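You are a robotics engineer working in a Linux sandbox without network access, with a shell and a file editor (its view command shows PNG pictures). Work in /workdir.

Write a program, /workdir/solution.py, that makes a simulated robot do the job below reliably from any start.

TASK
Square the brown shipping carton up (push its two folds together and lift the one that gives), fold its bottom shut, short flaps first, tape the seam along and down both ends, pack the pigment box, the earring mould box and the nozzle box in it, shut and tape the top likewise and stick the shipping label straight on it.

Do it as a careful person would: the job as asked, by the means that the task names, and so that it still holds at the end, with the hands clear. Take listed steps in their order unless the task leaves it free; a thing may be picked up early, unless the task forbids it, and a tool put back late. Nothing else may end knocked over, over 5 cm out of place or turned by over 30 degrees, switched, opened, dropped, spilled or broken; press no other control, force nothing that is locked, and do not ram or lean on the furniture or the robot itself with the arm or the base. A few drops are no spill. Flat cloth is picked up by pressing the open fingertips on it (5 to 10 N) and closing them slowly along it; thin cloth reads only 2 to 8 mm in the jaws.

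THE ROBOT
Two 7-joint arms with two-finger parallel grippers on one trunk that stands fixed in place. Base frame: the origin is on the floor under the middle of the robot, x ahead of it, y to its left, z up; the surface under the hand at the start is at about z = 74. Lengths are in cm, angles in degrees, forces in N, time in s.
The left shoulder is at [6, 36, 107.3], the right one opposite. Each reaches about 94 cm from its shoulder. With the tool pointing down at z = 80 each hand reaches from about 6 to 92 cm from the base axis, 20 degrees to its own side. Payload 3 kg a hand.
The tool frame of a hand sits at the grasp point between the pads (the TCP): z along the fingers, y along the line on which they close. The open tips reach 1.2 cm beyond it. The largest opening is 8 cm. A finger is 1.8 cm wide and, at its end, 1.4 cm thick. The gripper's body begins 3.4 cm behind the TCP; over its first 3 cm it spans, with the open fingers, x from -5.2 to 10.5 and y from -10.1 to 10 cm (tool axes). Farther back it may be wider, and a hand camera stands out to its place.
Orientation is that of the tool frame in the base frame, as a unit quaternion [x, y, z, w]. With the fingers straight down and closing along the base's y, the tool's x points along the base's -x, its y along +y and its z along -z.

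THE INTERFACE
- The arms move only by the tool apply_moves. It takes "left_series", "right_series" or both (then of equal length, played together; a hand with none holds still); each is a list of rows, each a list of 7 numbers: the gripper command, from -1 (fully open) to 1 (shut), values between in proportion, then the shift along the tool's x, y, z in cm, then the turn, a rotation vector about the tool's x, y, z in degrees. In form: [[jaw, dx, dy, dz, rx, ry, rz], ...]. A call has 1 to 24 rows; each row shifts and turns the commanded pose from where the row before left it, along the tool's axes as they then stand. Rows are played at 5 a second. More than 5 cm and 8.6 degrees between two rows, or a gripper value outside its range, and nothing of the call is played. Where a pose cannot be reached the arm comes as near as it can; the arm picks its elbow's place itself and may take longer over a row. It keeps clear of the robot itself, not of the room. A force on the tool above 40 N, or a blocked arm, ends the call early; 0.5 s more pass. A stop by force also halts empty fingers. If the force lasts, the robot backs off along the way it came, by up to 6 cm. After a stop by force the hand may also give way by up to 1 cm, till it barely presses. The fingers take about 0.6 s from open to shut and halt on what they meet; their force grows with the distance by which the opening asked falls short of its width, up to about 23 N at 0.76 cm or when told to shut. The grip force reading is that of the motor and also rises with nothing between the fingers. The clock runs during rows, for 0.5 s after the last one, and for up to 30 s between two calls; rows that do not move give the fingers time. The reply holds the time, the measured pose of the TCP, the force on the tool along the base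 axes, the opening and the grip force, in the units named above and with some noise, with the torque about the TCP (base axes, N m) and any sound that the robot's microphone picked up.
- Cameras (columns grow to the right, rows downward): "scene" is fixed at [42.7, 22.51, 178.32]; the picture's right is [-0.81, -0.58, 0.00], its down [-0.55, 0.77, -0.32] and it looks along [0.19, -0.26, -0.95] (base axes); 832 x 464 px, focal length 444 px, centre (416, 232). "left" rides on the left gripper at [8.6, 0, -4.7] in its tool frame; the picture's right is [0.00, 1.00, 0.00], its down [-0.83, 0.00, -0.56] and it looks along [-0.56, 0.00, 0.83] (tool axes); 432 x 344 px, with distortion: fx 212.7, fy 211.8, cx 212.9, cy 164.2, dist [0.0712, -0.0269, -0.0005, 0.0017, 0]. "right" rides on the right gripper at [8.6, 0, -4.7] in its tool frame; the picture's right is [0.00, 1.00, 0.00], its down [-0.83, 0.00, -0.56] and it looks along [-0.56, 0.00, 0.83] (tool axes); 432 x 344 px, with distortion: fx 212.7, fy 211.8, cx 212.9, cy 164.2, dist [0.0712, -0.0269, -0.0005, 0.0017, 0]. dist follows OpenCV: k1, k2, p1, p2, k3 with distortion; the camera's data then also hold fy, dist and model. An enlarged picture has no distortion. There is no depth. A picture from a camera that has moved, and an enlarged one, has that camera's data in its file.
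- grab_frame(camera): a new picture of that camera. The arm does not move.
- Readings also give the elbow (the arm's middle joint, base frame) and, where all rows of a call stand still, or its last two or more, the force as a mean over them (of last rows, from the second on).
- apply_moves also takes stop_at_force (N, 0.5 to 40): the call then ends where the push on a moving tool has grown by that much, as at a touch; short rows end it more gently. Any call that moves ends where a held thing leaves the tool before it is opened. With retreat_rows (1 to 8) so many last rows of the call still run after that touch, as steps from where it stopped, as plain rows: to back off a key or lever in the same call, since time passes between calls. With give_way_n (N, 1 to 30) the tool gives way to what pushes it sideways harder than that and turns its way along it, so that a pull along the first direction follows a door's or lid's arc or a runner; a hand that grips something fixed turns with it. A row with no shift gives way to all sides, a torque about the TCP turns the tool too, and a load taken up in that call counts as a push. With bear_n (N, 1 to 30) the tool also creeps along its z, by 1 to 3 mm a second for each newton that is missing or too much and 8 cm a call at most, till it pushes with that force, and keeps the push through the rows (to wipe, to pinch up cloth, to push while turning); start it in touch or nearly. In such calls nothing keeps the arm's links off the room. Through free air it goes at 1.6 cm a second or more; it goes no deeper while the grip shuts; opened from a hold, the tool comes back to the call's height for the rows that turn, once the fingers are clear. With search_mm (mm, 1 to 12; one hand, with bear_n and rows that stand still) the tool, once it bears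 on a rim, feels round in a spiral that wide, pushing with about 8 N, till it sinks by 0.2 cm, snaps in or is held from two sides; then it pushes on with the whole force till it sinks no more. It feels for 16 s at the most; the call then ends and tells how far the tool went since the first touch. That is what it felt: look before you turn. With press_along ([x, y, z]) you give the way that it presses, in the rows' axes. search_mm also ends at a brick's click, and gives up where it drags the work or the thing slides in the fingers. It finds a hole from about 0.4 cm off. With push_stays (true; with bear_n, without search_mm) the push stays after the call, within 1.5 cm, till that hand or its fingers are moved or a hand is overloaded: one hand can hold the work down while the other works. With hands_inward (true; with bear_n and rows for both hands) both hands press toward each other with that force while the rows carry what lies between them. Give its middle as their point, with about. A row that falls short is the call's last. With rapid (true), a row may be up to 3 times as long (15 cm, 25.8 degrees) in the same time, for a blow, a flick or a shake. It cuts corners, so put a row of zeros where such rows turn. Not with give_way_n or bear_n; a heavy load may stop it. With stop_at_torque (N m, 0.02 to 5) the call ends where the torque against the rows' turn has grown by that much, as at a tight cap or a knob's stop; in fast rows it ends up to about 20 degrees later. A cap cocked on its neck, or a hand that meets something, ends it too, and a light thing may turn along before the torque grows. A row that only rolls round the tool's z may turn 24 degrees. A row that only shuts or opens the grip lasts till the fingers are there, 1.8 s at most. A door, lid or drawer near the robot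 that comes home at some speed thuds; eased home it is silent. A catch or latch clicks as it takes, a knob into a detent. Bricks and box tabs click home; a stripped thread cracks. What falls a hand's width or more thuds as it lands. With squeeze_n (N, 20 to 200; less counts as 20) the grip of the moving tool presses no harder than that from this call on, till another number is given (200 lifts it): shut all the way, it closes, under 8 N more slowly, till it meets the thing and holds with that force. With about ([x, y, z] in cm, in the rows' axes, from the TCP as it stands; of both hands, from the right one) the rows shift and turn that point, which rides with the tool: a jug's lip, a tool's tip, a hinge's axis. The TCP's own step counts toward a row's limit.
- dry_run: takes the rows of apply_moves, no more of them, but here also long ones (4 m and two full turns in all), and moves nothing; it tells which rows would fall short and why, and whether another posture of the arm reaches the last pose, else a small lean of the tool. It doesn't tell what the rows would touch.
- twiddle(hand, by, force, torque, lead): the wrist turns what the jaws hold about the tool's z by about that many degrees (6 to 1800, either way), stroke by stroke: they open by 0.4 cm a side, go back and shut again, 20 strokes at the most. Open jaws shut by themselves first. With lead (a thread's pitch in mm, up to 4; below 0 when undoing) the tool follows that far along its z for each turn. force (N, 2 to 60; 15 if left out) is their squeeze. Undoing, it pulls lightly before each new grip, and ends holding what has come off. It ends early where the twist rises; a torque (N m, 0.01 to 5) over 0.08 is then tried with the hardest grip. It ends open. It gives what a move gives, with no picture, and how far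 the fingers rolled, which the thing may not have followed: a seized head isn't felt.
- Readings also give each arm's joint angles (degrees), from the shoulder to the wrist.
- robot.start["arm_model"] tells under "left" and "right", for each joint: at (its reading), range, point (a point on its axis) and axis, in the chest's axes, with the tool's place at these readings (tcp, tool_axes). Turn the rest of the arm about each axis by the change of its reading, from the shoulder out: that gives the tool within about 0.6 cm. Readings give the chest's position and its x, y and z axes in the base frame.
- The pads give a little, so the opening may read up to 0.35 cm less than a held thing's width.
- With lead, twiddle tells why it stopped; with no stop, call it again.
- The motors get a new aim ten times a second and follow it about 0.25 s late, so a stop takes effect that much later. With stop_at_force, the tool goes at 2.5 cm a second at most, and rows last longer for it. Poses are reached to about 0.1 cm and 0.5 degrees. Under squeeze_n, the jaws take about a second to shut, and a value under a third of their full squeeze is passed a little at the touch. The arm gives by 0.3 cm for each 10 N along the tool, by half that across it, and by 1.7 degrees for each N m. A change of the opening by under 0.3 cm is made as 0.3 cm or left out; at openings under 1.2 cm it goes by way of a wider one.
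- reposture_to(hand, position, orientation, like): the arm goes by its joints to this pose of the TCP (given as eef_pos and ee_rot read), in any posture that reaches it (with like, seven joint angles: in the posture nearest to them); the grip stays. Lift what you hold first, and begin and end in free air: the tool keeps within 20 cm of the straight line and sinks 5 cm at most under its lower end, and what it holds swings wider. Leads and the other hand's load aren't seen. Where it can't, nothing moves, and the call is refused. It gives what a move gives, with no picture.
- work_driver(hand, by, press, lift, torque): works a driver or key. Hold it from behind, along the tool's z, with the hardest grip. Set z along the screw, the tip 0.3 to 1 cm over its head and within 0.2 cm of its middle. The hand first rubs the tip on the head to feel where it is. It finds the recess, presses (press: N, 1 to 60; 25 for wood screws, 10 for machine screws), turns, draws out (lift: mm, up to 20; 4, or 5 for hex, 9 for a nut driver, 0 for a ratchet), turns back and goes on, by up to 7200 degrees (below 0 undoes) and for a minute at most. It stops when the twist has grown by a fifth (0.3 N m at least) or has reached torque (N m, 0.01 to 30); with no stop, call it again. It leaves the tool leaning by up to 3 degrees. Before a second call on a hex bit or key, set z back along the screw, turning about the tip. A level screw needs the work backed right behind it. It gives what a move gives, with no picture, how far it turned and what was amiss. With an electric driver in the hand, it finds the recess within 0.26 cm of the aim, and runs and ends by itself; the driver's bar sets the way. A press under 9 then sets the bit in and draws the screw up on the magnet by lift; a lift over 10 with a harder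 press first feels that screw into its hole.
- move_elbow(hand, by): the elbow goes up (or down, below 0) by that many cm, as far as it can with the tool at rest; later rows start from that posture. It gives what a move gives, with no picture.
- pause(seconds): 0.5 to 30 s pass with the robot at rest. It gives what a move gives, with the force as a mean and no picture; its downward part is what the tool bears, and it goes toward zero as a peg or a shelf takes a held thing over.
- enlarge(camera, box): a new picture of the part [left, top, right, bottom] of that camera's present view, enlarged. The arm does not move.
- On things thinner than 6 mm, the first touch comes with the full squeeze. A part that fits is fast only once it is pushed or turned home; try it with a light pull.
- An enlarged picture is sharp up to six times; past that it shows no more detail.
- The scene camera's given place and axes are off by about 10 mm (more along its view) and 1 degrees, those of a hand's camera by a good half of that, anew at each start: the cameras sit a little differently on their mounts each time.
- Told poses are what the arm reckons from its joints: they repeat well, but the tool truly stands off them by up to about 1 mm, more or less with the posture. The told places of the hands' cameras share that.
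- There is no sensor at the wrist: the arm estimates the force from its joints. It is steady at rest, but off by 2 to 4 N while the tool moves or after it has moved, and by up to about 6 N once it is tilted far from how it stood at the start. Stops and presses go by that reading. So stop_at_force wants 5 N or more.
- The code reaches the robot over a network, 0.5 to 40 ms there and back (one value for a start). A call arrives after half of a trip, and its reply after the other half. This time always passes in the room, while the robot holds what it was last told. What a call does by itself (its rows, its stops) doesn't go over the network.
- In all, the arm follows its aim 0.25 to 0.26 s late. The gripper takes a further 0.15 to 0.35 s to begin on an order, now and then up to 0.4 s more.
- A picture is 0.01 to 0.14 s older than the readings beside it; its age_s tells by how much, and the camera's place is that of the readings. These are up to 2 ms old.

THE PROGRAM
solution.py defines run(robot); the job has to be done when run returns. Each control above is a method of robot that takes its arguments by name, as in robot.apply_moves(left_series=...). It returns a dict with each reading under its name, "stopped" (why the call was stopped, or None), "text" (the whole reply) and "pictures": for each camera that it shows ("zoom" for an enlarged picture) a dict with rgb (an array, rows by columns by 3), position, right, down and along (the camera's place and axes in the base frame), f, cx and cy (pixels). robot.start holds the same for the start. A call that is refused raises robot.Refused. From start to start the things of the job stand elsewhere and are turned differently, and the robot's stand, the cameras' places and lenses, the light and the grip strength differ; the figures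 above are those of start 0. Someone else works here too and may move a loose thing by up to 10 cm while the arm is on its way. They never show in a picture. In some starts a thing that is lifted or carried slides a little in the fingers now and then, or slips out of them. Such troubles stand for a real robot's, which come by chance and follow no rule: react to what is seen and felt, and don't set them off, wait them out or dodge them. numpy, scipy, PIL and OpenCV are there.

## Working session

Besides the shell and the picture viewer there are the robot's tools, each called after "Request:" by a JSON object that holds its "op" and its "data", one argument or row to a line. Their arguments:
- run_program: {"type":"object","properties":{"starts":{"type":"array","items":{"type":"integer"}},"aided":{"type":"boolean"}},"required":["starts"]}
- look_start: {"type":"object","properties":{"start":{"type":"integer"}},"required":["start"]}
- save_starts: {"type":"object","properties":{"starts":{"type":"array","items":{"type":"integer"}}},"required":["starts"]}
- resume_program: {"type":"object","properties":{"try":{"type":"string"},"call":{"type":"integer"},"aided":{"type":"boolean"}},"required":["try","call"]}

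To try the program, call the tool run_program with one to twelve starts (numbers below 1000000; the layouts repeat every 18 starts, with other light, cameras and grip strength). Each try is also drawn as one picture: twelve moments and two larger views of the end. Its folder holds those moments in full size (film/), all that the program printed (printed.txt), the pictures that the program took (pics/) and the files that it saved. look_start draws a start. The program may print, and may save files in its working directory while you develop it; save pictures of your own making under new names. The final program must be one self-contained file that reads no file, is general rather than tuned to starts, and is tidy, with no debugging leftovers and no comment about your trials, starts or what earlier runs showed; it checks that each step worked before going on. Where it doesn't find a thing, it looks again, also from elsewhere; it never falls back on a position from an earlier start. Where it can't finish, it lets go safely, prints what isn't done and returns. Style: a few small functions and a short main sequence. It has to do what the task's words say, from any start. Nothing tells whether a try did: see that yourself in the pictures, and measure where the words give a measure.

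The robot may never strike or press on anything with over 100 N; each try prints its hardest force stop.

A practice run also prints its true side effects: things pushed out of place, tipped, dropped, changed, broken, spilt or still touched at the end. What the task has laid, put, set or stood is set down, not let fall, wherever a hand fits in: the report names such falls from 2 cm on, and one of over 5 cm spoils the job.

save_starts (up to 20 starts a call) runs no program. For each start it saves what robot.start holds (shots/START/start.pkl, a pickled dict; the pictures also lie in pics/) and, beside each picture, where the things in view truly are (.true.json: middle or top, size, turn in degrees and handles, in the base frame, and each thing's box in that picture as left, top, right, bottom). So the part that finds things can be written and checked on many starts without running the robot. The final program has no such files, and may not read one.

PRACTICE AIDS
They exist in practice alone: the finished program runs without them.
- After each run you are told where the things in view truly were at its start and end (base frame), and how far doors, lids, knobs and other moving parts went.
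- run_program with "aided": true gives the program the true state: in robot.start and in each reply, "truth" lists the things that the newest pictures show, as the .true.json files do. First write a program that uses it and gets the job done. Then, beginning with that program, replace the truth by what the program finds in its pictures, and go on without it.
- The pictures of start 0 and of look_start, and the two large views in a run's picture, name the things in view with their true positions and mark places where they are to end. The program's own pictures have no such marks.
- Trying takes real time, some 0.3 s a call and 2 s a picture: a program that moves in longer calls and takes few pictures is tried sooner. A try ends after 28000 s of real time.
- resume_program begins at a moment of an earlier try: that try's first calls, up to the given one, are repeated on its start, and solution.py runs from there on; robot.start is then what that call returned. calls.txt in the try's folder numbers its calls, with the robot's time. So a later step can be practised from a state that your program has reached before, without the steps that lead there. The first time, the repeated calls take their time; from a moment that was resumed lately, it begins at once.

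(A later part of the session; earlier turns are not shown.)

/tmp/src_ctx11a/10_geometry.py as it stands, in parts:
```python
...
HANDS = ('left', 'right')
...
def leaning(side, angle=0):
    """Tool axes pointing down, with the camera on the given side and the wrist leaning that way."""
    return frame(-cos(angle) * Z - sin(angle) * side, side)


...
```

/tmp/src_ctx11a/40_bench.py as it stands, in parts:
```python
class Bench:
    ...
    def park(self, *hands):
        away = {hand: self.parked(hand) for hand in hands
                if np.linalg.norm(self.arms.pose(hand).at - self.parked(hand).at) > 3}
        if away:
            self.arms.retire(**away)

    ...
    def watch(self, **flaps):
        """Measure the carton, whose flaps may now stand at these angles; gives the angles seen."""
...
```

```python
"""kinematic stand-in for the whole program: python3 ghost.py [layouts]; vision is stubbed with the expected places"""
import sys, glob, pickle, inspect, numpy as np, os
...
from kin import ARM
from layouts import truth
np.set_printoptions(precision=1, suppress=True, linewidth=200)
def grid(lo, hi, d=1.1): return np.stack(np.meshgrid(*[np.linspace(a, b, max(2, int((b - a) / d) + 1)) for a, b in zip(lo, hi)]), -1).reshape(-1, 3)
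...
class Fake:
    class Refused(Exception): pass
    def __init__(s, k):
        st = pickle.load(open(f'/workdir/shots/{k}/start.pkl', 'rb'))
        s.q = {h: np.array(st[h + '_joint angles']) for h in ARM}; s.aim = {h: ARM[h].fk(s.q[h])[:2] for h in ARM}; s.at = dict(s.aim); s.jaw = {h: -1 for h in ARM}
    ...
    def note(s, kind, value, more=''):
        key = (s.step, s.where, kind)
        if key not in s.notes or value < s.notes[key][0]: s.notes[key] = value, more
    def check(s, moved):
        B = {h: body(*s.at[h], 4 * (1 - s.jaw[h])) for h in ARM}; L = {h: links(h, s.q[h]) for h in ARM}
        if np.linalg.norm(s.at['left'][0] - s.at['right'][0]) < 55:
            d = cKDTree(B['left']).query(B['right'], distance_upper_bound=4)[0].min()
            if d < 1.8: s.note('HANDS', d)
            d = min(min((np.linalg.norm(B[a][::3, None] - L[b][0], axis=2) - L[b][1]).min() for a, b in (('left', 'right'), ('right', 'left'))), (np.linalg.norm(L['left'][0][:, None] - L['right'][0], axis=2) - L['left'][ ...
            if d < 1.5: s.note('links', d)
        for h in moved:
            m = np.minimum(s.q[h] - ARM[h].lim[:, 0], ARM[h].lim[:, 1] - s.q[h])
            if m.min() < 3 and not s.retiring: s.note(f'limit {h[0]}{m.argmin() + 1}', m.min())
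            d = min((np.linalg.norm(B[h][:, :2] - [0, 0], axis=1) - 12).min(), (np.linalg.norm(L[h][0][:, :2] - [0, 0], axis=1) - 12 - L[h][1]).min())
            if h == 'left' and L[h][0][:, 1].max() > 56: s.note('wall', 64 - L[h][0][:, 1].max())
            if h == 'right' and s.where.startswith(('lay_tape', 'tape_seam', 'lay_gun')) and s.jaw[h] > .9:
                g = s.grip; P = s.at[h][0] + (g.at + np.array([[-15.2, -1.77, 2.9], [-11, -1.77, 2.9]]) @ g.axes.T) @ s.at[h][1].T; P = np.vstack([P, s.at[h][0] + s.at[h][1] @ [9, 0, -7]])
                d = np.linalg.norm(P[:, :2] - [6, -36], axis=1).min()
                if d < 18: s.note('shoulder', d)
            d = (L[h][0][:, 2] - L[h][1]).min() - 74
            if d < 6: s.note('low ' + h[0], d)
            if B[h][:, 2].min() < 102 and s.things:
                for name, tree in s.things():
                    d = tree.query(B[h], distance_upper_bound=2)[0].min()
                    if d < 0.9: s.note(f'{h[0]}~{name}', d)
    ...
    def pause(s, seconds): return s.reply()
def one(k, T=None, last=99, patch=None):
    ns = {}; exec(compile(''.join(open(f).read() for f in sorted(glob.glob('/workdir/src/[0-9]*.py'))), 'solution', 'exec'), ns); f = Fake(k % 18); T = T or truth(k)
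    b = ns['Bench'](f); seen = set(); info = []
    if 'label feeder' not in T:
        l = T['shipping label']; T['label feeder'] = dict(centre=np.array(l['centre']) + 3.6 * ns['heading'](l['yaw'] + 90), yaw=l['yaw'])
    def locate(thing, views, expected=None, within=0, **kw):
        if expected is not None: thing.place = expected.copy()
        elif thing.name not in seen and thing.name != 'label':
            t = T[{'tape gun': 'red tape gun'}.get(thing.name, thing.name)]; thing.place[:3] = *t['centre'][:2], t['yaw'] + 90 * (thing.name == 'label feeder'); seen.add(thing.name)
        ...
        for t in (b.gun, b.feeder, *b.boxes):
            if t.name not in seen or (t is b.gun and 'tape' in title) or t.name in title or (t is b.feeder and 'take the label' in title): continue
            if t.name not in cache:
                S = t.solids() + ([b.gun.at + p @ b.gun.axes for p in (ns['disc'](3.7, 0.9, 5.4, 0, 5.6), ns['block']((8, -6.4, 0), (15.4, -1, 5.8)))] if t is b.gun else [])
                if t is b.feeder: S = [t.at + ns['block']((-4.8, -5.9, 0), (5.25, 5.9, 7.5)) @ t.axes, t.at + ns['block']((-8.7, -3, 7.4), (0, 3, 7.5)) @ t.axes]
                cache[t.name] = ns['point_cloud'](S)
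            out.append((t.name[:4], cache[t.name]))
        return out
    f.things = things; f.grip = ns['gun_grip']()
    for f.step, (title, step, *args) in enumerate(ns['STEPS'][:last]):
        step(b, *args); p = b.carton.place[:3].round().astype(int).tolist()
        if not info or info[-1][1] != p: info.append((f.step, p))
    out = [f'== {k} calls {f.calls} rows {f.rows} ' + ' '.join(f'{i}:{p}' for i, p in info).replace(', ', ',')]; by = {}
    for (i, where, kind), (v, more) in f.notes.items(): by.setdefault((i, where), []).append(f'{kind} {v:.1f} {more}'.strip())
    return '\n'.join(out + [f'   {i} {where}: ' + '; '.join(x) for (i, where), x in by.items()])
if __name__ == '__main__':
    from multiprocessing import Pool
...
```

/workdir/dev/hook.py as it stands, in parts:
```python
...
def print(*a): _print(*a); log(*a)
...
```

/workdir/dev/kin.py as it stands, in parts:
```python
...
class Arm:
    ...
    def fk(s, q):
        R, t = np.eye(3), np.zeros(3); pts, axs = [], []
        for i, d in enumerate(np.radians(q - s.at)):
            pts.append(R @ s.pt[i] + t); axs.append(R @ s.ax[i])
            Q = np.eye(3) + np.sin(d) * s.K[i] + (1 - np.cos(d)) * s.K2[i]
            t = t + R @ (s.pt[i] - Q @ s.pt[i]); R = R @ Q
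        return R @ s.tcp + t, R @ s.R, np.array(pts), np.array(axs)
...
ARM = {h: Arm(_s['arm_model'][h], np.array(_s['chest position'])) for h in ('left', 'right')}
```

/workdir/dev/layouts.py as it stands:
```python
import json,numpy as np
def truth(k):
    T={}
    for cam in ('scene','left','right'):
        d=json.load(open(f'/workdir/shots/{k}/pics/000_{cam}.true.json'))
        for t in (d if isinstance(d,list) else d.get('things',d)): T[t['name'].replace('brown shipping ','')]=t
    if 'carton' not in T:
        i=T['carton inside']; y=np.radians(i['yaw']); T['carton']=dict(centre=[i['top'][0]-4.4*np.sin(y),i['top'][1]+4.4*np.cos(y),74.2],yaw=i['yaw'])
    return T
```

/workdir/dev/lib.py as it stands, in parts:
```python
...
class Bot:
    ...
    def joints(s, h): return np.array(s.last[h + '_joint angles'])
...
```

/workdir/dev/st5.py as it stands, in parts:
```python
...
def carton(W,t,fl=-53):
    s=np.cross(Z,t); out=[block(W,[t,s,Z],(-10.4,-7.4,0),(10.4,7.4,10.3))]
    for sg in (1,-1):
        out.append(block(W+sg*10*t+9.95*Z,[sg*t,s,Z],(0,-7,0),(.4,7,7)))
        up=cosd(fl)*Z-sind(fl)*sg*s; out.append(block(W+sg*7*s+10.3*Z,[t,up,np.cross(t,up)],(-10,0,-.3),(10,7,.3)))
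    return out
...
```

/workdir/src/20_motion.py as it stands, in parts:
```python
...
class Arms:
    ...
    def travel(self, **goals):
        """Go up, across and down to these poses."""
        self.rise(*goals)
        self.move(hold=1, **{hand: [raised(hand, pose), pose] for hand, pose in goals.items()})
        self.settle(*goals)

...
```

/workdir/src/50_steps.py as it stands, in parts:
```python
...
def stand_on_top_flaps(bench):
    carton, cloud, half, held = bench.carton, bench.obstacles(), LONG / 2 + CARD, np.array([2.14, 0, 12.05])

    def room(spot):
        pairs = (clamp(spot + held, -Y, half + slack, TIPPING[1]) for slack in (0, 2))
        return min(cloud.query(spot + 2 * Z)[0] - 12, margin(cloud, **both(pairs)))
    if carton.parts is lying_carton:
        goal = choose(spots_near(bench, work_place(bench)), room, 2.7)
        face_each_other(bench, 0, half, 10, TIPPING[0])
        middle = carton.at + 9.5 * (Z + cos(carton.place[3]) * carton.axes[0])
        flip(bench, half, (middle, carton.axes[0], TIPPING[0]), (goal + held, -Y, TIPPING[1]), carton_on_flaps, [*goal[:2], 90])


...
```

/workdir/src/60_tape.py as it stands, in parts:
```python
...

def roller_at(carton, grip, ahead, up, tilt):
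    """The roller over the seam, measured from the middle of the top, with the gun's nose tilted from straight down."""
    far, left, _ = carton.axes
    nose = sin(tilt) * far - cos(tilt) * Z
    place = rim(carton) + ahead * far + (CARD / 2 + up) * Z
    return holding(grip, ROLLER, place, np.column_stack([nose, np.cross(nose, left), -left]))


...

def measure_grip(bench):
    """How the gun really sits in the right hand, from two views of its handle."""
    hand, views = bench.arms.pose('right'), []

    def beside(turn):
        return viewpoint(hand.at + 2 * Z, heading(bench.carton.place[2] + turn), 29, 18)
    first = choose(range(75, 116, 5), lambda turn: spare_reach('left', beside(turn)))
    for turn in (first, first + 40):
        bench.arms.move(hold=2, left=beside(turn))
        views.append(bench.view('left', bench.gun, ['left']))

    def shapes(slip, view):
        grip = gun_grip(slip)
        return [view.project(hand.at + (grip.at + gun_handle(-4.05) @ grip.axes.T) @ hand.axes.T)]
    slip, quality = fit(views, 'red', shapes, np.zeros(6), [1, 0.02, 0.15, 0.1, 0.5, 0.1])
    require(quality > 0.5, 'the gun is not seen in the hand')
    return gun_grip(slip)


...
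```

Request:
{"op": "run_program", "data": {
  "starts": [3,10,17,1],
  "aided": true
}}

```text
start 3: the program ran to its end; ended at 1088 s after 590 calls; force stops 0; side effects: pigment box was let fall 2 cm into its place; earring mould box was let fall 4 cm into its place; picture: runs/085_start3/film.png
truly, at the start (base frame, cm): brown shipping carton middle [64.0, -23.5, 74.2], turned -89.0 degrees; pigment box middle [70.0, -4.1, 75.7], turned -62.0 degrees; brown shipping carton inside top [59.5, -23.5, 81.3], turned -89.0 degrees; earring mould box middle [82.7, -19.2, 75.5], turned -104.0 degrees; nozzle box middle [81.4, -3.9, 75.4], turned 135.0 degrees; shipping label middle [67.3, 27.6, 81.5], turned -86.0 degrees; brown shipping carton back bottom flap middle [55.6, -37.6, 75.1], turned to 0.0 degrees (shut 90.0, open 0.0); brown shipping carton front bottom flap middle [55.3, -23.6, 74.2], turned to 0.0 degrees (shut 90.0, open 0.0); brown shipping carton left bottom flap middle [55.7, -20.6, 74.8], turned to 0.0 degrees (shut 90.0, open 0.0); red tape gun middle [68.9, 10.8, 76.9], turned -7.0 degrees; brown shipping carton back wall middle [64.2, -37.4, 75.1], turned to 178.0 degrees (shut 90.0, open 0.0); brown shipping carton left wall middle [63.9, -20.4, 74.8], turned to 2.0 degrees (shut 90.0, open 0.0); label feeder middle [70.8, 27.9, 77.7], turned -86.0 degrees; brown shipping carton back top flap middle [72.9, -37.3, 75.1], turned to 0.0 degrees (shut 90.0, open 0.0); brown shipping carton front top flap middle [72.6, -23.3, 74.2], turned to 0.0 degrees (shut 90.0, open 0.0); brown shipping carton left top flap middle [72.2, -20.3, 74.8], turned to 0.0 degrees (shut 90.0, open 0.0)
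truly, at the end (base frame, cm): brown shipping carton middle [58.8, -11.5, 79.2], turned 23.0 degrees; shipping label middle [67.3, 27.6, 81.5], turned -86.0 degrees
truly, parts that move: brown shipping carton back bottom flap turns from 90 (shut) to 0 (open) degrees: 0 at the start, -95.9 to 90.3 on the way, 90 at the end; brown shipping carton front bottom flap turns from 90 (shut) to 0 (open) degrees: 0 at the start, -95.2 to 90.7 on the way, 90 at the end; brown shipping carton left bottom flap turns from 90 (shut) to 0 (open) degrees: 0 at the start, 0 to 110.5 on the way, 89.7 at the end; brown shipping carton back wall turns from 90 (shut) to 0 (open) degrees: 178 at the start, 45 to 178 on the way, 91.5 at the end; brown shipping carton left wall turns from 90 (shut) to 0 (open) degrees: 2 at the start, 2 to 135 on the way, 88.5 at the end; brown shipping carton back top flap turns from 90 (shut) to 0 (open) degrees: 0 at the start, -113.2 to 90.3 on the way, 90.3 at the end; brown shipping carton front top flap turns from 90 (shut) to 0 (open) degrees: 0 at the start, -93.4 to 90.7 on the way, 90.3 at the end; brown shipping carton left top flap turns from 90 (shut) to 0 (open) degrees: 0 at the start, -0.2 to 110.3 on the way, 89.9 at the end
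Trying to pack the earring mould box: the earring mould box is not in the fingers
Trying to tape the top: the tape tore too soon
Trying to take the label: the label is not seen on the feeder
Trying to take the label: the label is not seen on the feeder
FAILED take the label

start 10: the program ran to its end; ended at 282 s after 166 calls; force stops 0; side effects: none; picture: runs/085_start10/film.png
truly, at the start (base frame, cm): brown shipping carton middle [52.1, -30.2, 74.2], turned -55.0 degrees; pigment box middle [58.7, -9.2, 75.7], turned 148.0 degrees; brown shipping carton inside top [48.5, -32.8, 81.3], turned -55.0 degrees; earring mould box middle [75.1, -18.8, 75.5], turned 60.0 degrees; nozzle box middle [71.9, -3.8, 75.4], turned 155.0 degrees; shipping label middle [58.4, 27.6, 81.5], turned -94.0 degrees; red tape gun middle [56.9, 11.0, 76.9], turned -2.0 degrees; brown shipping carton left bottom flap middle [43.6, -32.5, 74.8], turned to 0.0 degrees (shut 90.0, open 0.0); brown shipping carton front bottom flap middle [45.0, -35.2, 74.2], turned to 0.0 degrees (shut 90.0, open 0.0); brown shipping carton back bottom flap middle [53.2, -46.6, 75.1], turned to 0.0 degrees (shut 90.0, open 0.0); label feeder middle [62.0, 27.4, 77.7], turned -94.0 degrees; brown shipping carton left wall middle [50.3, -27.7, 74.8], turned to 2.0 degrees (shut 90.0, open 0.0); brown shipping carton back wall middle [60.2, -41.6, 75.1], turned to 178.0 degrees (shut 90.0, open 0.0); brown shipping carton left top flap middle [57.1, -23.0, 74.8], turned to 0.0 degrees (shut 90.0, open 0.0); brown shipping carton front top flap middle [59.1, -25.2, 74.2], turned to 0.0 degrees (shut 90.0, open 0.0); brown shipping carton back top flap middle [67.2, -36.6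, 75.1], turned to 0.0 degrees (shut 90.0, open 0.0)
truly, at the end (base frame, cm): brown shipping carton middle [50.1, -19.1, 86.1], turned -155.0 degrees; pigment box middle [58.7, -9.2, 75.7], turned 148.0 degrees; brown shipping carton inside top [53.1, -25.6, 90.6], turned -155.0 degrees; earring mould box middle [75.1, -18.8, 75.5], turned 60.0 degrees; nozzle box middle [71.9, -3.8, 75.4], turned 155.0 degrees; shipping label middle [58.4, 27.6, 81.5], turned -94.0 degrees; brown shipping carton right bottom flap middle [43.8, -29.9, 94.4], turned to -0.0 degrees (shut 90.0, open 0.0); brown shipping carton right wall middle [43.8, -29.9, 86.1], turned to 89.4 degrees (shut 90.0, open 0.0); brown shipping carton back bottom flap middle [56.0, -32.2, 94.8], turned to -0.2 degrees (shut 90.0, open 0.0); brown shipping carton back wall middle [56.0, -32.2, 86.1], turned to 90.6 degrees (shut 90.0, open 0.0); brown shipping carton front bottom flap middle [50.2, -19.1, 94.8], turned to 0.2 degrees (shut 90.0, open 0.0); brown shipping carton right top flap middle [43.8, -29.9, 77.9], turned to 0.0 degrees (shut 90.0, open 0.0)
truly, parts that move: brown shipping carton left bottom flap turns from 90 (shut) to 0 (open) degrees: 0 at the start, 0 to 0 on the way, 0 at the end; brown shipping carton front bottom flap turns from 90 (shut) to 0 (open) degrees: 0 at the start, 0 to 0.2 on the way, 0.2 at the end; brown shipping carton back bottom flap turns from 90 (shut) to 0 (open) degrees: 0 at the start, -0.5 to 0 on the way, -0.2 at the end; brown shipping carton left wall turns from 90 (shut) to 0 (open) degrees: 2 at the start, 2 to 135 on the way, 89.4 at the end; brown shipping carton back wall turns from 90 (shut) to 0 (open) degrees: 178 at the start, 45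 to 178 on the way, 90.6 at the end; brown shipping carton left top flap turns from 90 (shut) to 0 (open) degrees: 0 at the start, 0 to 0 on the way, 0 at the end; brown shipping carton front top flap turns from 90 (shut) to 0 (open) degrees: 0 at the start, 0 to 0.6 on the way, 0.6 at the end; brown shipping carton back top flap turns from 90 (shut) to 0 (open) degrees: 0 at the start, -0.1 to 0 on the way, -0.1 at the end
Trying to square the carton up: the carton is not square
Trying to open the long bottom flaps out: a hand could not get where it had to
Trying to open the long bottom flaps out: a hand could not get where it had to
FAILED open the long bottom flaps out

start 17: the program ran to its end; ended at 308 s after 173 calls; force stops 0; side effects: none; picture: runs/085_start17/film.png
truly, at the start (base frame, cm): brown shipping carton middle [44.0, 2.7, 74.2], turned -83.0 degrees; pigment box middle [69.3, -3.6, 75.7], turned -138.0 degrees; brown shipping carton inside top [39.6, 2.1, 81.3], turned -83.0 degrees; earring mould box middle [67.7, -19.6, 75.5], turned 143.0 degrees; nozzle box middle [64.1, 10.1, 75.4], turned 170.0 degrees; shipping label middle [48.6, 42.5, 81.5], turned -94.0 degrees; brown shipping carton back top flap middle [54.3, -10.2, 75.1], turned to 0.0 degrees (shut 90.0, open 0.0); label feeder middle [52.1, 42.3, 77.7], turned -94.0 degrees; red tape gun middle [59.4, 26.0, 76.9], turned -5.0 degrees; brown shipping carton back wall middle [45.7, -11.2, 75.1], turned to 178.0 degrees (shut 90.0, open 0.0); leaflet middle [88.5, -3.3, 87.3], turned -85.0 degrees; brown shipping carton front top flap middle [52.6, 3.7, 74.2], turned to 0.0 degrees (shut 90.0, open 0.0); brown shipping carton back bottom flap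 middle [37.1, -12.3, 75.1], turned to 0.0 degrees (shut 90.0, open 0.0); brown shipping carton left top flap middle [51.8, 6.7, 74.8], turned to 0.0 degrees (shut 90.0, open 0.0); brown shipping carton left wall middle [43.6, 5.7, 74.8], turned to 2.0 degrees (shut 90.0, open 0.0); brown shipping carton left bottom flap middle [35.5, 4.7, 74.8], turned to 0.0 degrees (shut 90.0, open 0.0)
truly, at the end (base frame, cm): brown shipping carton middle [49.0, -9.0, 86.1], turned -148.0 degrees; pigment box middle [69.3, -3.6, 75.7], turned -138.0 degrees; brown shipping carton inside top [52.7, -15.1, 90.6], turned -148.0 degrees; earring mould box middle [67.7, -19.7, 75.5], turned 143.0 degrees; nozzle box middle [64.1, 10.1, 75.4], turned 170.0 degrees; shipping label middle [48.6, 42.5, 81.5], turned -94.0 degrees; label feeder middle [52.1, 42.3, 77.7], turned -94.0 degrees; brown shipping carton right bottom flap middle [46.9, -18.8, 92.0], turned to 70.7 degrees (shut 90.0, open 0.0); brown shipping carton right wall middle [44.0, -20.5, 86.1], turned to 89.2 degrees (shut 90.0, open 0.0); brown shipping carton back bottom flap middle [57.8, -23.8, 93.4], turned to -53.0 degrees (shut 90.0, open 0.0)
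truly, parts that move: brown shipping carton back top flap turns from 90 (shut) to 0 (open) degrees: 0 at the start, 0 to 5 on the way, 1.3 at the end; brown shipping carton back wall turns from 90 (shut) to 0 (open) degrees: 178 at the start, 45 to 178 on the way, 90.8 at the end; brown shipping carton front top flap turns from 90 (shut) to 0 (open) degrees: 0 at the start, 0 to 1.3 on the way, 0.9 at the end; brown shipping carton back bottom flap turns from 90 (shut) to 0 (open) degrees: 0 at the start, -95.5 to 0 on the way, -53 at the end; brown shipping carton left top flap turns from 90 (shut) to 0 (open) degrees: 0 at the start, 0 to 0 on the way, 0 at the end; brown shipping carton left wall turns from 90 (shut) to 0 (open) degrees: 2 at the start, 2 to 135 on the way, 89.2 at the end; brown shipping carton left bottom flap turns from 90 (shut) to 0 (open) degrees: 0 at the start, 0 to 109.2 on the way, 77.7 at the end; brown shipping carton front bottom flap turns from 90 (shut) to 0 (open) degrees: 0 at the start, -95.8 to 64.8 on the way, 10.6 at the end
Trying to fold the long bottom flaps: a hand could not get where it had to
Trying to fold the long bottom flaps: a hand could not get where it had to
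FAILED fold the long bottom flaps

start 1: the program ran to its end; ended at 369 s after 211 calls; force stops 1, the hardest at 40 N; side effects: none; picture: runs/085_start1/film.png
truly, at the start (base frame, cm): pigment box middle [60.6, -15.7, 75.7], turned -90.0 degrees; brown shipping carton inside top [31.6, -18.5, 81.3], turned -73.0 degrees; earring mould box middle [62.2, -27.9, 75.5], turned -140.0 degrees; nozzle box middle [56.8, -7.1, 75.4], turned -175.0 degrees; shipping label middle [39.1, 32.7, 81.5], turned -78.0 degrees; brown shipping carton back wall middle [40.1, -30.5, 75.1], turned to 178.0 degrees (shut 90.0, open 0.0); brown shipping carton back top flap middle [48.3, -27.9, 75.1], turned to 0.0 degrees (shut 90.0, open 0.0); red tape gun middle [44.1, 11.6, 76.9], turned -4.0 degrees; brown shipping carton back bottom flap middle [31.8, -33.1, 75.1], turned to 0.0 degrees (shut 90.0, open 0.0); brown shipping carton front top flap middle [44.1, -14.6, 74.2], turned to 0.0 degrees (shut 90.0, open 0.0); brown shipping carton left top flap middle [42.8, -11.8, 74.8], turned to 0.0 degrees (shut 90.0, open 0.0); brown shipping carton left wall middle [35.0, -14.3, 74.8], turned to 2.0 degrees (shut 90.0, open 0.0); brown shipping carton front bottom flap middle [27.6, -19.8, 74.2], turned to 0.0 degrees (shut 90.0, open 0.0); brown shipping carton left bottom flap middle [27.1, -16.8, 74.8], turned to 0.0 degrees (shut 90.0, open 0.0); leaflet middle [79.0, -15.9, 87.3], turned -91.0 degrees; label feeder middle [42.6, 33.5, 77.7], turned -78.0 degrees
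truly, at the end (base frame, cm): brown shipping carton middle [40.2, -16.8, 86.1], turned -141.0 degrees; pigment box middle [60.6, -15.7, 75.7], turned -90.0 degrees; earring mould box middle [62.2, -27.9, 75.5], turned -140.0 degrees; nozzle box middle [56.8, -7.1, 75.4], turned -175.0 degrees; shipping label middle [39.1, 32.7, 81.5], turned -78.0 degrees; brown shipping carton right bottom flap middle [39.5, -26.7, 91.0], turned to 87.3 degrees (shut 90.0, open 0.0); brown shipping carton right wall middle [36.7, -28.9, 86.1], turned to 88.6 degrees (shut 90.0, open 0.0); brown shipping carton back bottom flap middle [47.5, -26.4, 93.9], turned to 41.1 degrees (shut 90.0, open 0.0); brown shipping carton back wall middle [49.0, -28.2, 86.1], turned to 91.4 degrees (shut 90.0, open 0.0); label feeder middle [42.6, 33.5, 77.7], turned -78.0 degrees; brown shipping carton front bottom flap middle [41.9, -18.9, 93.5], turned to 49.6 degrees (shut 90.0, open 0.0); brown shipping carton right top flap middle [36.7, -28.9, 77.9], turned to 0.0 degrees (shut 90.0, open 0.0); brown shipping carton left bottom flap middle [49.7, -18.3, 91.0], turned to 87.8 degrees (shut 90.0, open 0.0); brown shipping carton back top flap middle [49.0, -28.2, 77.5], turned to 1.0 degrees (shut 90.0, open 0.0)
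truly, parts that move: brown shipping carton back wall turns from 90 (shut) to 0 (open) degrees: 178 at the start, 45 to 178 on the way, 91.4 at the end; brown shipping carton back top flap turns from 90 (shut) to 0 (open) degrees: 0 at the start, -0.3 to 2.3 on the way, 1 at the end; brown shipping carton back bottom flap turns from 90 (shut) to 0 (open) degrees: 0 at the start, -97.1 to 89 on the way, 41.1 at the end; brown shipping carton front top flap turns from 90 (shut) to 0 (open) degrees: 0 at the start, 0 to 1.5 on the way, 1 at the end; brown shipping carton left top flap turns from 90 (shut) to 0 (open) degrees: 0 at the start, 0 to 0 on the way, -0 at the end; brown shipping carton left wall turns from 90 (shut) to 0 (open) degrees: 2 at the start, 2 to 135 on the way, 88.6 at the end; brown shipping carton front bottom flap turns from 90 (shut) to 0 (open) degrees: 0 at the start, -95.7 to 90.6 on the way, 49.6 at the end; brown shipping carton left bottom flap turns from 90 (shut) to 0 (open) degrees: 0 at the start, 0 to 109.9 on the way, 87.8 at the end
Trying to fold the long bottom flaps: a move was stopped: stopped in row 18 (right hand): the force on the tool passed its limit at 40 N (the readings are from after the stop); the commanded pose is now the measured one
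Trying to fold the long bottom flaps: the carton was out of sight
FAILED fold the long bottom flaps
```

```bash
cd /workdir; python3 dev/sum.py 085 | cut -c1-240
```

```text
##### 085_start1
== 2 stand it up call 55 t 93
   . 84 travel:263  right hand (row 8: joint 2, 7 at its end ; short by 0.6 cm and 6.0 degrees) stopped in row 9 (right hand): the arm was blocked
== 7 fold the long bottom flaps call 153 t 261
   . 161 push:916 l[-3 -2 19] r[ 3 -1  4]
   . 163 push:916 l[-1 -3  6] r[-4  1  5] stopped in row 18 (right hand): the force on the tool passed its limit at 40 N 
Trying to fold the long bottom flaps: a move was stopped: stopped in row 18 (right hand): the force on the tool passed its limit at 40 N 
  L23 carton q0.34 [ 44 -22  43  89 -55  63 -51  66] err [-0.5   0.39  4.21] BBF=41 FBF=50 RBF=87
  L24 carton q0.34 [ 44 -22  43  89 -55  63 -51  66] err [-0.5   0.39  4.21] BBF=41 FBF=50 RBF=87
  L25 carton q0.35 [ 44 -22  43  89 -55  63 -51  66] err [-0.5   0.39  4.21] BBF=41 FBF=50 RBF=87
  L26 carton q0.54 [ 45 -23  38  88 -55  63 -23  66] err [-0.09 -0.45 -0.53] BBF=41 FBF=50 RBF=87
  L27 carton q0.24 [ 45 -23  38  88 -55  63 -23  66] err [-0.09 -0.45 -0.53] BBF=41 FBF=50 RBF=87
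  L28 carton q0.43 [ 45 -23  38  88 -55  63 -23  66] err [-0.09 -0.45 -0.53] BBF=41 FBF=50 RBF=87
  L29 carton q0.38 [ 45 -23  38  88 -55  63 -23  66] err [-0.09 -0.45 -0.53] BBF=41 FBF=50 RBF=87
  L30 carton q0.53 [ 45 -23  39  88 -55  63 -19  67] err [-0.08 -0.43 -0.49] BBF=41 FBF=50 RBF=87
Trying to fold the long bottom flaps: the carton was out of sight
FAILED fold the long bottom flaps
carton 0:[37,-16,-72] 1:[39,-29,-73] 2:[39,-28,-86] 2:[31,-22,74] 3:[44,-22,43] 7:[45,-23,38]
##### 085_start10
== 1 square the carton up call 34 t 43
Trying to square the carton up: the carton is not square
== 4 open the long bottom flaps out call 138 t 240
   . 143 spread_long_flaps:868  left hand (row 4: the arm would meet the other arm; short by 1.4 cm and 0.0 degrees)
Trying to open the long bottom flaps out: a hand could not get where it had to
   . 159 spread_long_flaps:868  left hand (row 4: the arm would meet the other arm; short by 1.4 cm and 0.0 degrees)
Trying to open the long bottom flaps out: a hand could not get where it had to
FAILED open the long bottom flaps out
carton 0:[50,-32,-54] 1:[54,-33,-55] 2:[53,-33,-81] 2:[61,-36,90] 3:[53,-26,25]
##### 085_start17
== 0 find the things call 0 t 0
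  L1 tape gu q1.00 [59 25 -6] err
== 4 open the long bottom flaps out call 91 t 159
   . 96 spread_long_flaps:868  left hand (row 3: the arm would meet the other arm; short by 0.4 cm and 0.0 degrees)
== 7 fold the long bottom flaps call 139 t 239
   . 147 push:916 l[-6  3  4] r[ 3 -2  4] left hand (row 15: the arm would meet the other arm; short by 1.0 cm and 3.0 degrees)
Trying to fold the long bottom flaps: a hand could not get where it had to
  L22 carton q0.56 [ 52 -14  33  90 -54  63 -55  65] err [ 0.01 -0.05  0.55] BBF=-53 FBF=6 LBF=63 RBF=64
   . 166 push:916 l[-4  2  8] left hand (row 17: the arm would meet the other arm; short by 0.7 cm and 2.0 degrees)
Trying to fold the long bottom flaps: a hand could not get where it had to
FAILED fold the long bottom flaps
carton 0:[44,2,-84] 1:[45,-9,-82] 2:[49,-13,90] 3:[50,-13,40] 7:[52,-14,32]
##### 085_start3
== 12 pack the pigment box call 250 t 456
  L32 pigment q0.83 [ 71  -5 -61] err [ 0.65 -0.52  0.72]
== 13 pack the earring mould box call 278 t 509
Trying to pack the earring mould box: the earring mould box is not in the fingers
== 19 tape the top call 457 t 826
Trying to tape the top: the tape tore too soon
== 21 take the label call 561 t 1046
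  L71 label q0.48 [68 28  4] err [0.36 0.1  0.32]
Trying to take the label: the label is not seen on the feeder
  L74 label q0.48 [68 28  4] err [0.36 0.1  0.33]
Trying to take the label: the label is not seen on the feeder
FAILED take the label
carton 0:[61,-22,-88] 1:[64,-27,-89] 2:[62,-37,89] 3:[62,-21,16] 13:[61,-11,16] 13:[60,-10,20] 13:[61,-41,5] 15:[61,-17,18] 19:[62,-18,23]
```

```bash
cd /workdir; grep -E "^(14[0-4]|15[6-9]) " runs/085_start10/joints.txt; echo; grep -E "^(9[4-7]|14[3-8]|16[4-6]) " runs/085_start17/joints.txt; echo; grep -E "^(15[89]|16[0-3]) " runs/085_start1/joints.txt; ls runs/085_start10/film; cd dev; python3 -c "
from kin import *
np.set_printoptions(precision=2,suppress=True)
for h in ARM: print(h, ARM[h].at, ARM[h].lim.tolist(), '\n', ARM[h].pt, '\n', ARM[h].ax)"
```

```text
143 spread_long_flaps:868 25 31 31 91 -16 50 -4 | 86 -8 -81 130 3 55 -111 |
144 <lambda>:1244 24 29 32 91 -15 52 -5 | 81 -11 -76 128 0 58 -109 |
159 spread_long_flaps:868 25 30 30 91 -15 50 -5 | 87 -12 -82 130 -1 55 -108 |

96 spread_long_flaps:868 16 6 31 121 -4 41 -1 | 107 -12 -86 126 -2 58 -106 |
97 spread_long_flaps:868 17 12 30 123 -9 34 2 | 122 -15 -101 128 -5 51 -104 |
144 fold_long_flaps:922 39 7 9 137 126 17 -142 | 47 -2 -26 125 9 60 -113 |
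145 fold_long_flaps:924 39 7 9 137 126 17 -142 | 46 3 -26 129 13 51 -118 |
146 fold_long_flaps:925 39 7 9 137 126 17 -142 | 48 10 -28 131 20 45 -123 |
147 push:916 120 48 -78 128 113 49 -96 | 48 10 -28 131 20 44 -124 |
148 <lambda>:1244 122 46 -81 130 111 49 -96 | 48 8 -28 130 18 47 -122 |
164 fold_long_flaps:924 36 11 9 133 123 17 -141 | 46 3 -28 129 14 50 -114 |
165 fold_long_flaps:925 36 11 9 133 123 17 -141 | 45 9 -26 131 20 43 -119 |
166 push:916 119 69 -84 124 118 65 -85 | 44 10 -26 131 20 43 -119 |

158 fold_long_flaps:922 44 14 16 125 155 7 -164 | 53 -21 -40 139 -5 61 -115 |
159 fold_long_flaps:924 44 14 16 125 155 7 -164 | 55 -13 -43 144 0 50 -120 |
160 fold_long_flaps:925 44 14 16 125 155 7 -164 | 57 -4 -45 147 8 41 -128 |
161 push:916 108 36 -51 115 89 25 -76 | 57 -3 -45 147 8 40 -128 |
162 fold_long_flaps:927 108 36 -51 115 89 25 -76 | 46 28 -59 123 58 88 -156 |
163 push:916 108 36 -52 115 88 25 -75 | 69 -2 -65 143 40 57 -136 |
00_0s.png
01_14s.png
02_44s.png
03_48s.png
04_63s.png
05_89s.png
06_115s.png
07_148s.png
08_179s.png
09_208s.png
10_244s.png
11_282s.png
left [ 13.48 -13.19   6.46 137.94   1.79  55.28  18.69] [[-164.0, 164.0], [-99.0, 99.0], [-164.0, 164.0], [6.0, 174.0], [-164.0, 164.0], [-33.0, 179.0], [-209.0, 119.0]] 
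 [[  5.98  36.   107.29]
 [  5.98  36.   107.29]
 [ -1.03  37.68 138.06]
 [  6.51  34.92 139.93]
 [ 40.74  23.03 124.77]
 [ 40.74  23.03 124.77]
 [ 49.06  20.2  114.05]] 
 [[ 0.    0.   -1.  ]
 [ 0.23  0.97  0.  ]
 [ 0.22 -0.05 -0.97]
 [ 0.34  0.94  0.03]
 [-0.78  0.26  0.57]
 [ 0.32  0.95  0.  ]
 [ 0.   -0.    1.  ]]
right [  5.3    1.16   3.67 131.22  -0.13  47.62   9.05] [[-164.0, 164.0], [-99.0, 99.0], [-164.0, 164.0], [6.0, 174.0], [-164.0, 164.0], [-33.0, 179.0], [-209.0, 119.0]] 
 [[  5.98 -36.   107.29]
 [  5.98 -36.   107.29]
 [  6.62 -35.94 138.88]
 [ 14.76 -34.66 138.72]
 [ 48.27 -29.34 118.93]
 [ 48.27 -29.34 118.93]
 [ 56.97 -27.96 108.23]] 
 [[ 0.    0.    1.  ]
 [-0.09  1.    0.  ]
 [ 0.02  0.    1.  ]
 [-0.16  0.99  0.  ]
 [ 0.73  0.12 -0.67]
 [-0.16  0.99 -0.  ]
 [ 0.   -0.   -1.  ]]
```

View /workdir/runs/085_start17/film.png

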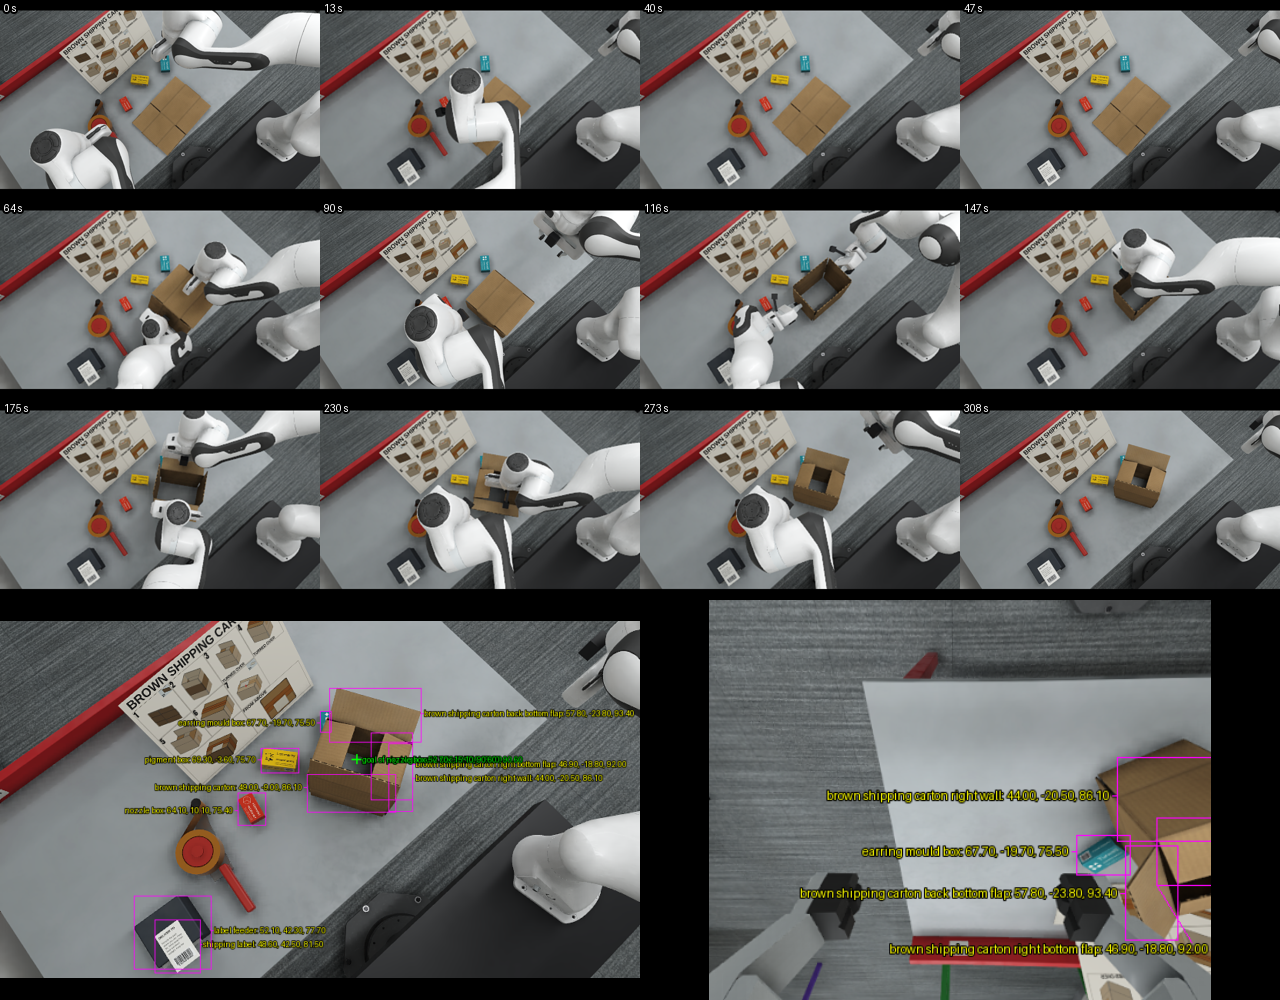

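```bash
cd /workdir/dev; cat > arms2.py <<'E'
import numpy as np
from kin import ARM
def spheres(h, q, names=False):
    p, R, pts, ax = ARM[h].fk(np.array(q, float)); side = ax[5] * (1 if h == 'right' else -1); w = pts[5]; z = R[:, 2]
    f = ax[4] * np.sign((w - pts[3]) @ ax[4]); w7 = p - 20.7 * z; S = []
    def seg(n, a, b, r0, r1, k): S.extend((n, a + t * (b - a), r0 + t * (r1 - r0)) for t in np.linspace(0, 1, k))
    seg('upper', pts[1], pts[2], 6.5, 6, 6); seg('elbow', pts[3] - 4 * ax[3], pts[3] + 4 * ax[3], 6, 6, 3)
    seg('fore', w - 32 * f, w - 21 * f, 6, 5.3, 4); seg('neck', w - 19 * f + 3 * side, w - 13 * f + 7.5 * side, 4.8, 3.8, 3)
    seg('bar', w - 10 * f + 8.5 * side, w - 4 * f + 8.5 * side, 3.6, 4.4, 3); seg('hub', w + 8 * side, w + 1 * side, 5, 4.8, 4)
    seg('l6', w, w7, 4.6, 4.4, 3); seg('l7', w7 - 4 * z, w7 + 8 * z, 4.4, 4.4, 5)
    n, c, r = zip(*S); return np.array(c), np.array(r), n
def hand(h, q):
    p, R = ARM[h].fk(np.array(q, float))[:2]
    P = np.array([(0, y, z, 2.6) for y in np.linspace(-7.8, 7.8, 7) for z in (-5.8, -8.3)] + [(9, 0, -6.9, 2.3), (5, 0, -9, 1.6)])
    return p + P[:, :3] @ R.T, P[:, 3], ('hand',) * len(P)
def gap(ql, qr):
    A, B, a, b = spheres('left', ql), spheres('right', qr), hand('left', ql), hand('right', qr); out = []
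    for U, V in ((A, B), (A, b), (a, B)):
        d = np.linalg.norm(U[0][:, None] - V[0], axis=2) - U[1][:, None] - V[1]; i, j = np.unravel_index(d.argmin(), d.shape); out.append((d.min(), U[2][i] + '-' + V[2][j]))
    return min(out)
if __name__ == '__main__':
    import glob, re
    ok = []
    for f in sorted(glob.glob('/workdir/runs/*/joints.txt')):
        log = open(f.replace('joints', 'log')).read(); bad = {int(m[1]): m[2] for m in re.finditer(r'   \. (\d+) .*?((?:would meet|on|near) the other arm.{0,25})', log)}
        for l in open(f):
            t = l.replace('|', '').split(); q = np.array(t[-14:], float); q += .5 * np.sign(q); d, n = gap(q[:7], q[7:])
            if int(t[0]) in bad: print('MEET', f.split('/')[-2], t[0], t[1], '%.1f' % d, n, bad[int(t[0])])
            elif d < 5: ok.append((round(d, 1), n, f.split('/')[-2], t[0], t[1]))
    for o in sorted(ok)[:45]: print(*o)
E
python3 arms2.py
```

```text
MEET 072_start4 586 travel:237 2.4 hub-hub would meet the other arm; short by 3.7 cm and 2.0
MEET 072_start4 588 rise:232 3.8 hub-hub on the other arm); the commanded pose is 
MEET 075_start4 532 stick_label:1125 1.5 l7-elbow would meet the other arm; short by 0.6 cm and 0.0
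MEET 075_start4 533 <lambda>:1139 1.9 l7-elbow would meet the other arm; short by 0.6 cm and 0.0
MEET 083_start0 357 rise:235 2.3 hand-l7 on the other arm); the commanded pose is 
MEET 084_start1 252 lay_gun_down:966 2.1 hand-l7 on the other arm); the commanded pose is 
MEET 084_start1 253 <lambda>:1233 2.1 hand-l7 on the other arm); the commanded pose is 
MEET 084_start3 84 travel:263 5.2 hub-elbow near the other arm); the commanded pose is 
MEET 084_start3 101 travel:263 5.1 hub-elbow near the other arm); the commanded pose is 
MEET 085_start10 143 spread_long_flaps:868 0.1 l6-hub would meet the other arm; short by 1.4 cm and 0.0
MEET 085_start10 159 spread_long_flaps:868 1.7 l7-hub would meet the other arm; short by 1.4 cm and 0.0
MEET 085_start17 96 spread_long_flaps:868 2.1 l6-hub would meet the other arm; short by 0.4 cm and 0.0
MEET 085_start17 147 push:916 0.8 hub-bar would meet the other arm; short by 1.0 cm and 3.0
MEET 085_start17 166 push:916 0.9 hub-bar would meet the other arm; short by 0.7 cm and 2.0
-0.0 hand-hub 083_start0 355 bring:769
-0.0 hand-hub 083_start0 356 grip:228
0.1 l6-hub 085_start1 111 spread_long_flaps:868
0.2 l7-hub 079_start2 236 spread_long_flaps:777
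0.3 hub-hub 079_start7 144 push:825
0.4 l7-hub 071_start4 239 spread_long_flaps:750
0.5 hub-hub 084_start1 160 push:902
0.6 l7-hub 083_start3 96 spread_long_flaps:802
0.7 hub-bar 085_start3 446 push:916
0.7 hub-hub 083_start0 144 push:850
0.7 l7-hub 079_start2 94 spread_long_flaps:777
0.9 hub-bar 085_start1 161 push:916
0.9 hub-hub 067_start4 146 push:792
1.0 l6-hub 085_start3 240 spread_long_flaps:868
1.0 l7-hub 084_start10 162 push:902
1.1 hub-hub 083_start0 402 push:850
1.1 l6-hub 079_start7 94 spread_long_flaps:777
1.1 l7-hub 084_start10 112 spread_long_flaps:854
1.3 hand-hub 085_start3 389 travel:263
1.3 hub-hub 079_start2 144 push:825
1.3 l6-hub 067_start4 96 spread_long_flaps:745
1.4 l6-hub 083_start0 94 spread_long_flaps:802
1.4 l7-elbow 084_start3 100 travel:263
1.4 l7-hub 078_start2 94 spread_long_flaps:765
1.5 hand-l7 084_start1 254 travel:263
1.5 hand-l7 084_start1 255 reposture:269
1.5 hub-bar 085_start3 148 push:916
1.5 hub-hub 080_start2 420 push:842
1.5 l6-hub 085_start10 144 <lambda>:1244
1.5 l7-hub 084_start1 110 spread_long_flaps:854
1.6 hand-l7 084_start1 257 travel:263
1.6 l6-hub 079_start7 236 spread_long_flaps:777
1.8 hand-l7 084_start1 256 reposture:269
1.9 l6-hub 083_start0 236 spread_long_flaps:802
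1.9 l7-hub 085_start10 160 <lambda>:1244
1.9 l7-hub 085_start3 98 spread_long_flaps:868
2.0 hand-hub 083_start3 131 fold_short_flap:828
2.0 hub-bar 085_start17 148 <lambda>:1244
2.0 l6-bar 085_start10 77 square_up:707
2.0 l6-bar 085_start10 78 square_up:708
2.0 l7-elbow 084_start3 83 travel:263
2.0 l7-hub 085_start17 97 spread_long_flaps:868
2.2 l7-elbow 075_start4 534 rise:232
2.4 l7-hub 084_start10 15 rise:258
2.5 hand-bar 083_start3 129 fold_short_flap:826
```

```bash
cd /workdir/dev; python3 - <<'E'
s=open('ghost.py').read()
a=s.index("            d = min(min((np.linalg.norm(B[a][::3"); b=s.index("        for h in moved:")
s=s[:a]+"            d, n = arms2.gap(s.q['left'], s.q['right'])\n            if d < s.LINKS: s.note('links', d, n)\n"+s[b:]
s=s.replace("from layouts import truth","from layouts import truth\nimport arms2").replace("    class Refused(Exception): pass\n","    class Refused(Exception): pass\n    LINKS, HANDS = 3, 1.8\n").replace("if d < 1.8: s.note('HANDS'","if d < s.HANDS: s.note('HANDS'").replace("< 55:","< 65:")
s=s.replace("def one(k, T=None, last=99, patch=None):","def one(k, T=None, last=99, patch=None, custom=None):")
s=s.replace("    for f.step, (title, step, *args) in enumerate(ns['STEPS'][:last]):","    title = ''\n    if custom: return custom(ns, b, f)\n    for f.step, (title, step, *args) in enumerate(ns['STEPS'][:last]):")
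open('ghost.py','w').write(s)
E
cat > step.py <<'E'
"""one step at several work places: trial(step name, flaps, patches)"""
import sys, glob, numpy as np, ghost, builtins
from multiprocessing import Pool
PLACES = [(59, -17, 22), (63, -19, 16), (53, -26, 25), (54, -12, 32), (50, -12, 39), (43, -22, 45)]
def job(a):
    name, flaps, place, model, subs, args = a
    def patch(ns):
        src = ''.join(open(f).read() for f in sorted(glob.glob('/workdir/src/[5-7]*.py')))
        for old, new in subs:
            assert old in src, old; src = src.replace(old, new)
        exec(compile(src, 'solution', 'exec'), ns)
    def custom(ns, b, f):
        b.carton.parts, b.carton.place = ns[model], np.array([*place, 90, *flaps], float); b.carton.name = 'label'; f.things = None
        b.park('left', 'right'); b.watch(); f.notes = {}; f.LINKS, f.HANDS = 9, 3.9
        if name == 'lay_tape':
            b.arms.travel(right=ns['roller_at'](b.carton, ns['gun_grip'](), 14, 8, 10)); ns['measure_grip'](b); args2 = [ns['gun_grip']()]
        else: args2 = args
        try: ns[name](b, *args2)
        except Exception as e: f.note('EXC ' + str(e)[:30], 0)
        best = {}
        for (i, w, k), (v, m) in f.notes.items():
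            if k not in best or v < best[k][0]: best[k] = v, w.split(':')[0][:4] + w.split(':')[1], m
        return f'  {place} {model[10:14]} ' + '; '.join(f'{k} {v:.1f} @{w} {m}'.strip() for k, (v, w, m) in sorted(best.items()))
    return ghost.one(0, patch=patch, custom=custom)
def trial(name, flaps, subs=(), places=PLACES, models=('carton_on_flaps',), args=()):
    print(name, [s[1] for s in subs])
    with Pool(2) as p:
        for t in p.imap(job, [(name, flaps, pl, m, subs, args) for m in models for pl in places]): print(t[:200], flush=True)
E
cat > s1.py <<'E'
from step import *
for lean in (12, 20, 27):
    trial('spread_long_flaps', [0]*4, [('leaning(out, 12), 0,', f'leaning(out, {lean}), 0,')])
trial('fold_long_flaps', [-53,65,-53,65])
trial('lay_tape', [50,75,50,75])
E
time OMP_NUM_THREADS=1 python3 s1.py
```

```text
spread_long_flaps ['leaning(out, 12), 0,']
  (59, -17, 22) flap HANDS 2.5 @spre220; links 1.5 @spre220 l6-hub
  (63, -19, 16) flap HANDS 2.5 @spre220; links 2.1 @spre220 l6-hub
  (53, -26, 25) flap HANDS 2.5 @spre220; links -0.2 @spre220 l7-hub
  (54, -12, 32) flap HANDS 2.5 @spre220; links 1.0 @spre220 l6-hub
  (50, -12, 39) flap HANDS 2.5 @spre220; links 0.1 @spre220 l7-hub
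  (43, -22, 45) flap HANDS 2.5 @spre220; links -1.2 @spre220 l7-bar
spread_long_flaps ['leaning(out, 20), 0,']
  (59, -17, 22) flap links 6.4 @spre220 l7-hub
  (63, -19, 16) flap links 6.8 @spre220 l7-hub
  (53, -26, 25) flap links 5.5 @spre220 l7-hub
  (54, -12, 32) flap links 6.1 @spre220 l7-hub
  (50, -12, 39) flap links 5.7 @spre220 l7-hub
  (43, -22, 45) flap links 5.0 @spre220 l7-bar
spread_long_flaps ['leaning(out, 27), 0,']
  (59, -17, 22) flap 
  (63, -19, 16) flap 
  (53, -26, 25) flap 
  (54, -12, 32) flap 
  (50, -12, 39) flap 
  (43, -22, 45) flap 
fold_long_flaps []
  (59, -17, 22) flap HANDS 2.4 @push268; links 0.2 @push268 hub-bar
  (63, -19, 16) flap HANDS 2.4 @push268; links 1.2 @push268 hub-hub
  (53, -26, 25) flap HANDS 2.3 @push268; links 1.0 @push268 hub-bar
  (54, -12, 32) flap HANDS 2.1 @push268; links -1.1 @push268 hub-bar
  (50, -12, 39) flap HANDS 1.9 @push268; links -1.6 @push268 hub-bar
  (43, -22, 45) flap HANDS 1.8 @push268; links -0.8 @push268 hub-bar
lay_tape []
  (59, -17, 22) flap HANDS 2.9 @lay_385; links 4.0 @lay_385 l7-hand
  (63, -19, 16) flap HANDS 2.9 @lay_385; links 4.0 @lay_385 l7-hand
  (53, -26, 25) flap HANDS 2.9 @lay_385; links 4.0 @lay_385 l7-hand; shoulder 16.3 @lay_389
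  (54, -12, 32) flap HANDS 2.9 @lay_385; links 4.0 @lay_385 l7-hand
  (50, -12, 39) flap HANDS 2.9 @lay_385; links 4.0 @lay_385 l7-hand; shoulder 17.3 @lay_389
  (43, -22, 45) flap HANDS 2.9 @lay_385; links 1.9 @lay_377 l7-elbow; shoulder 16.3 @lay_389
real	0m10.219s
user	0m18.716s
sys	0m0.274s
```

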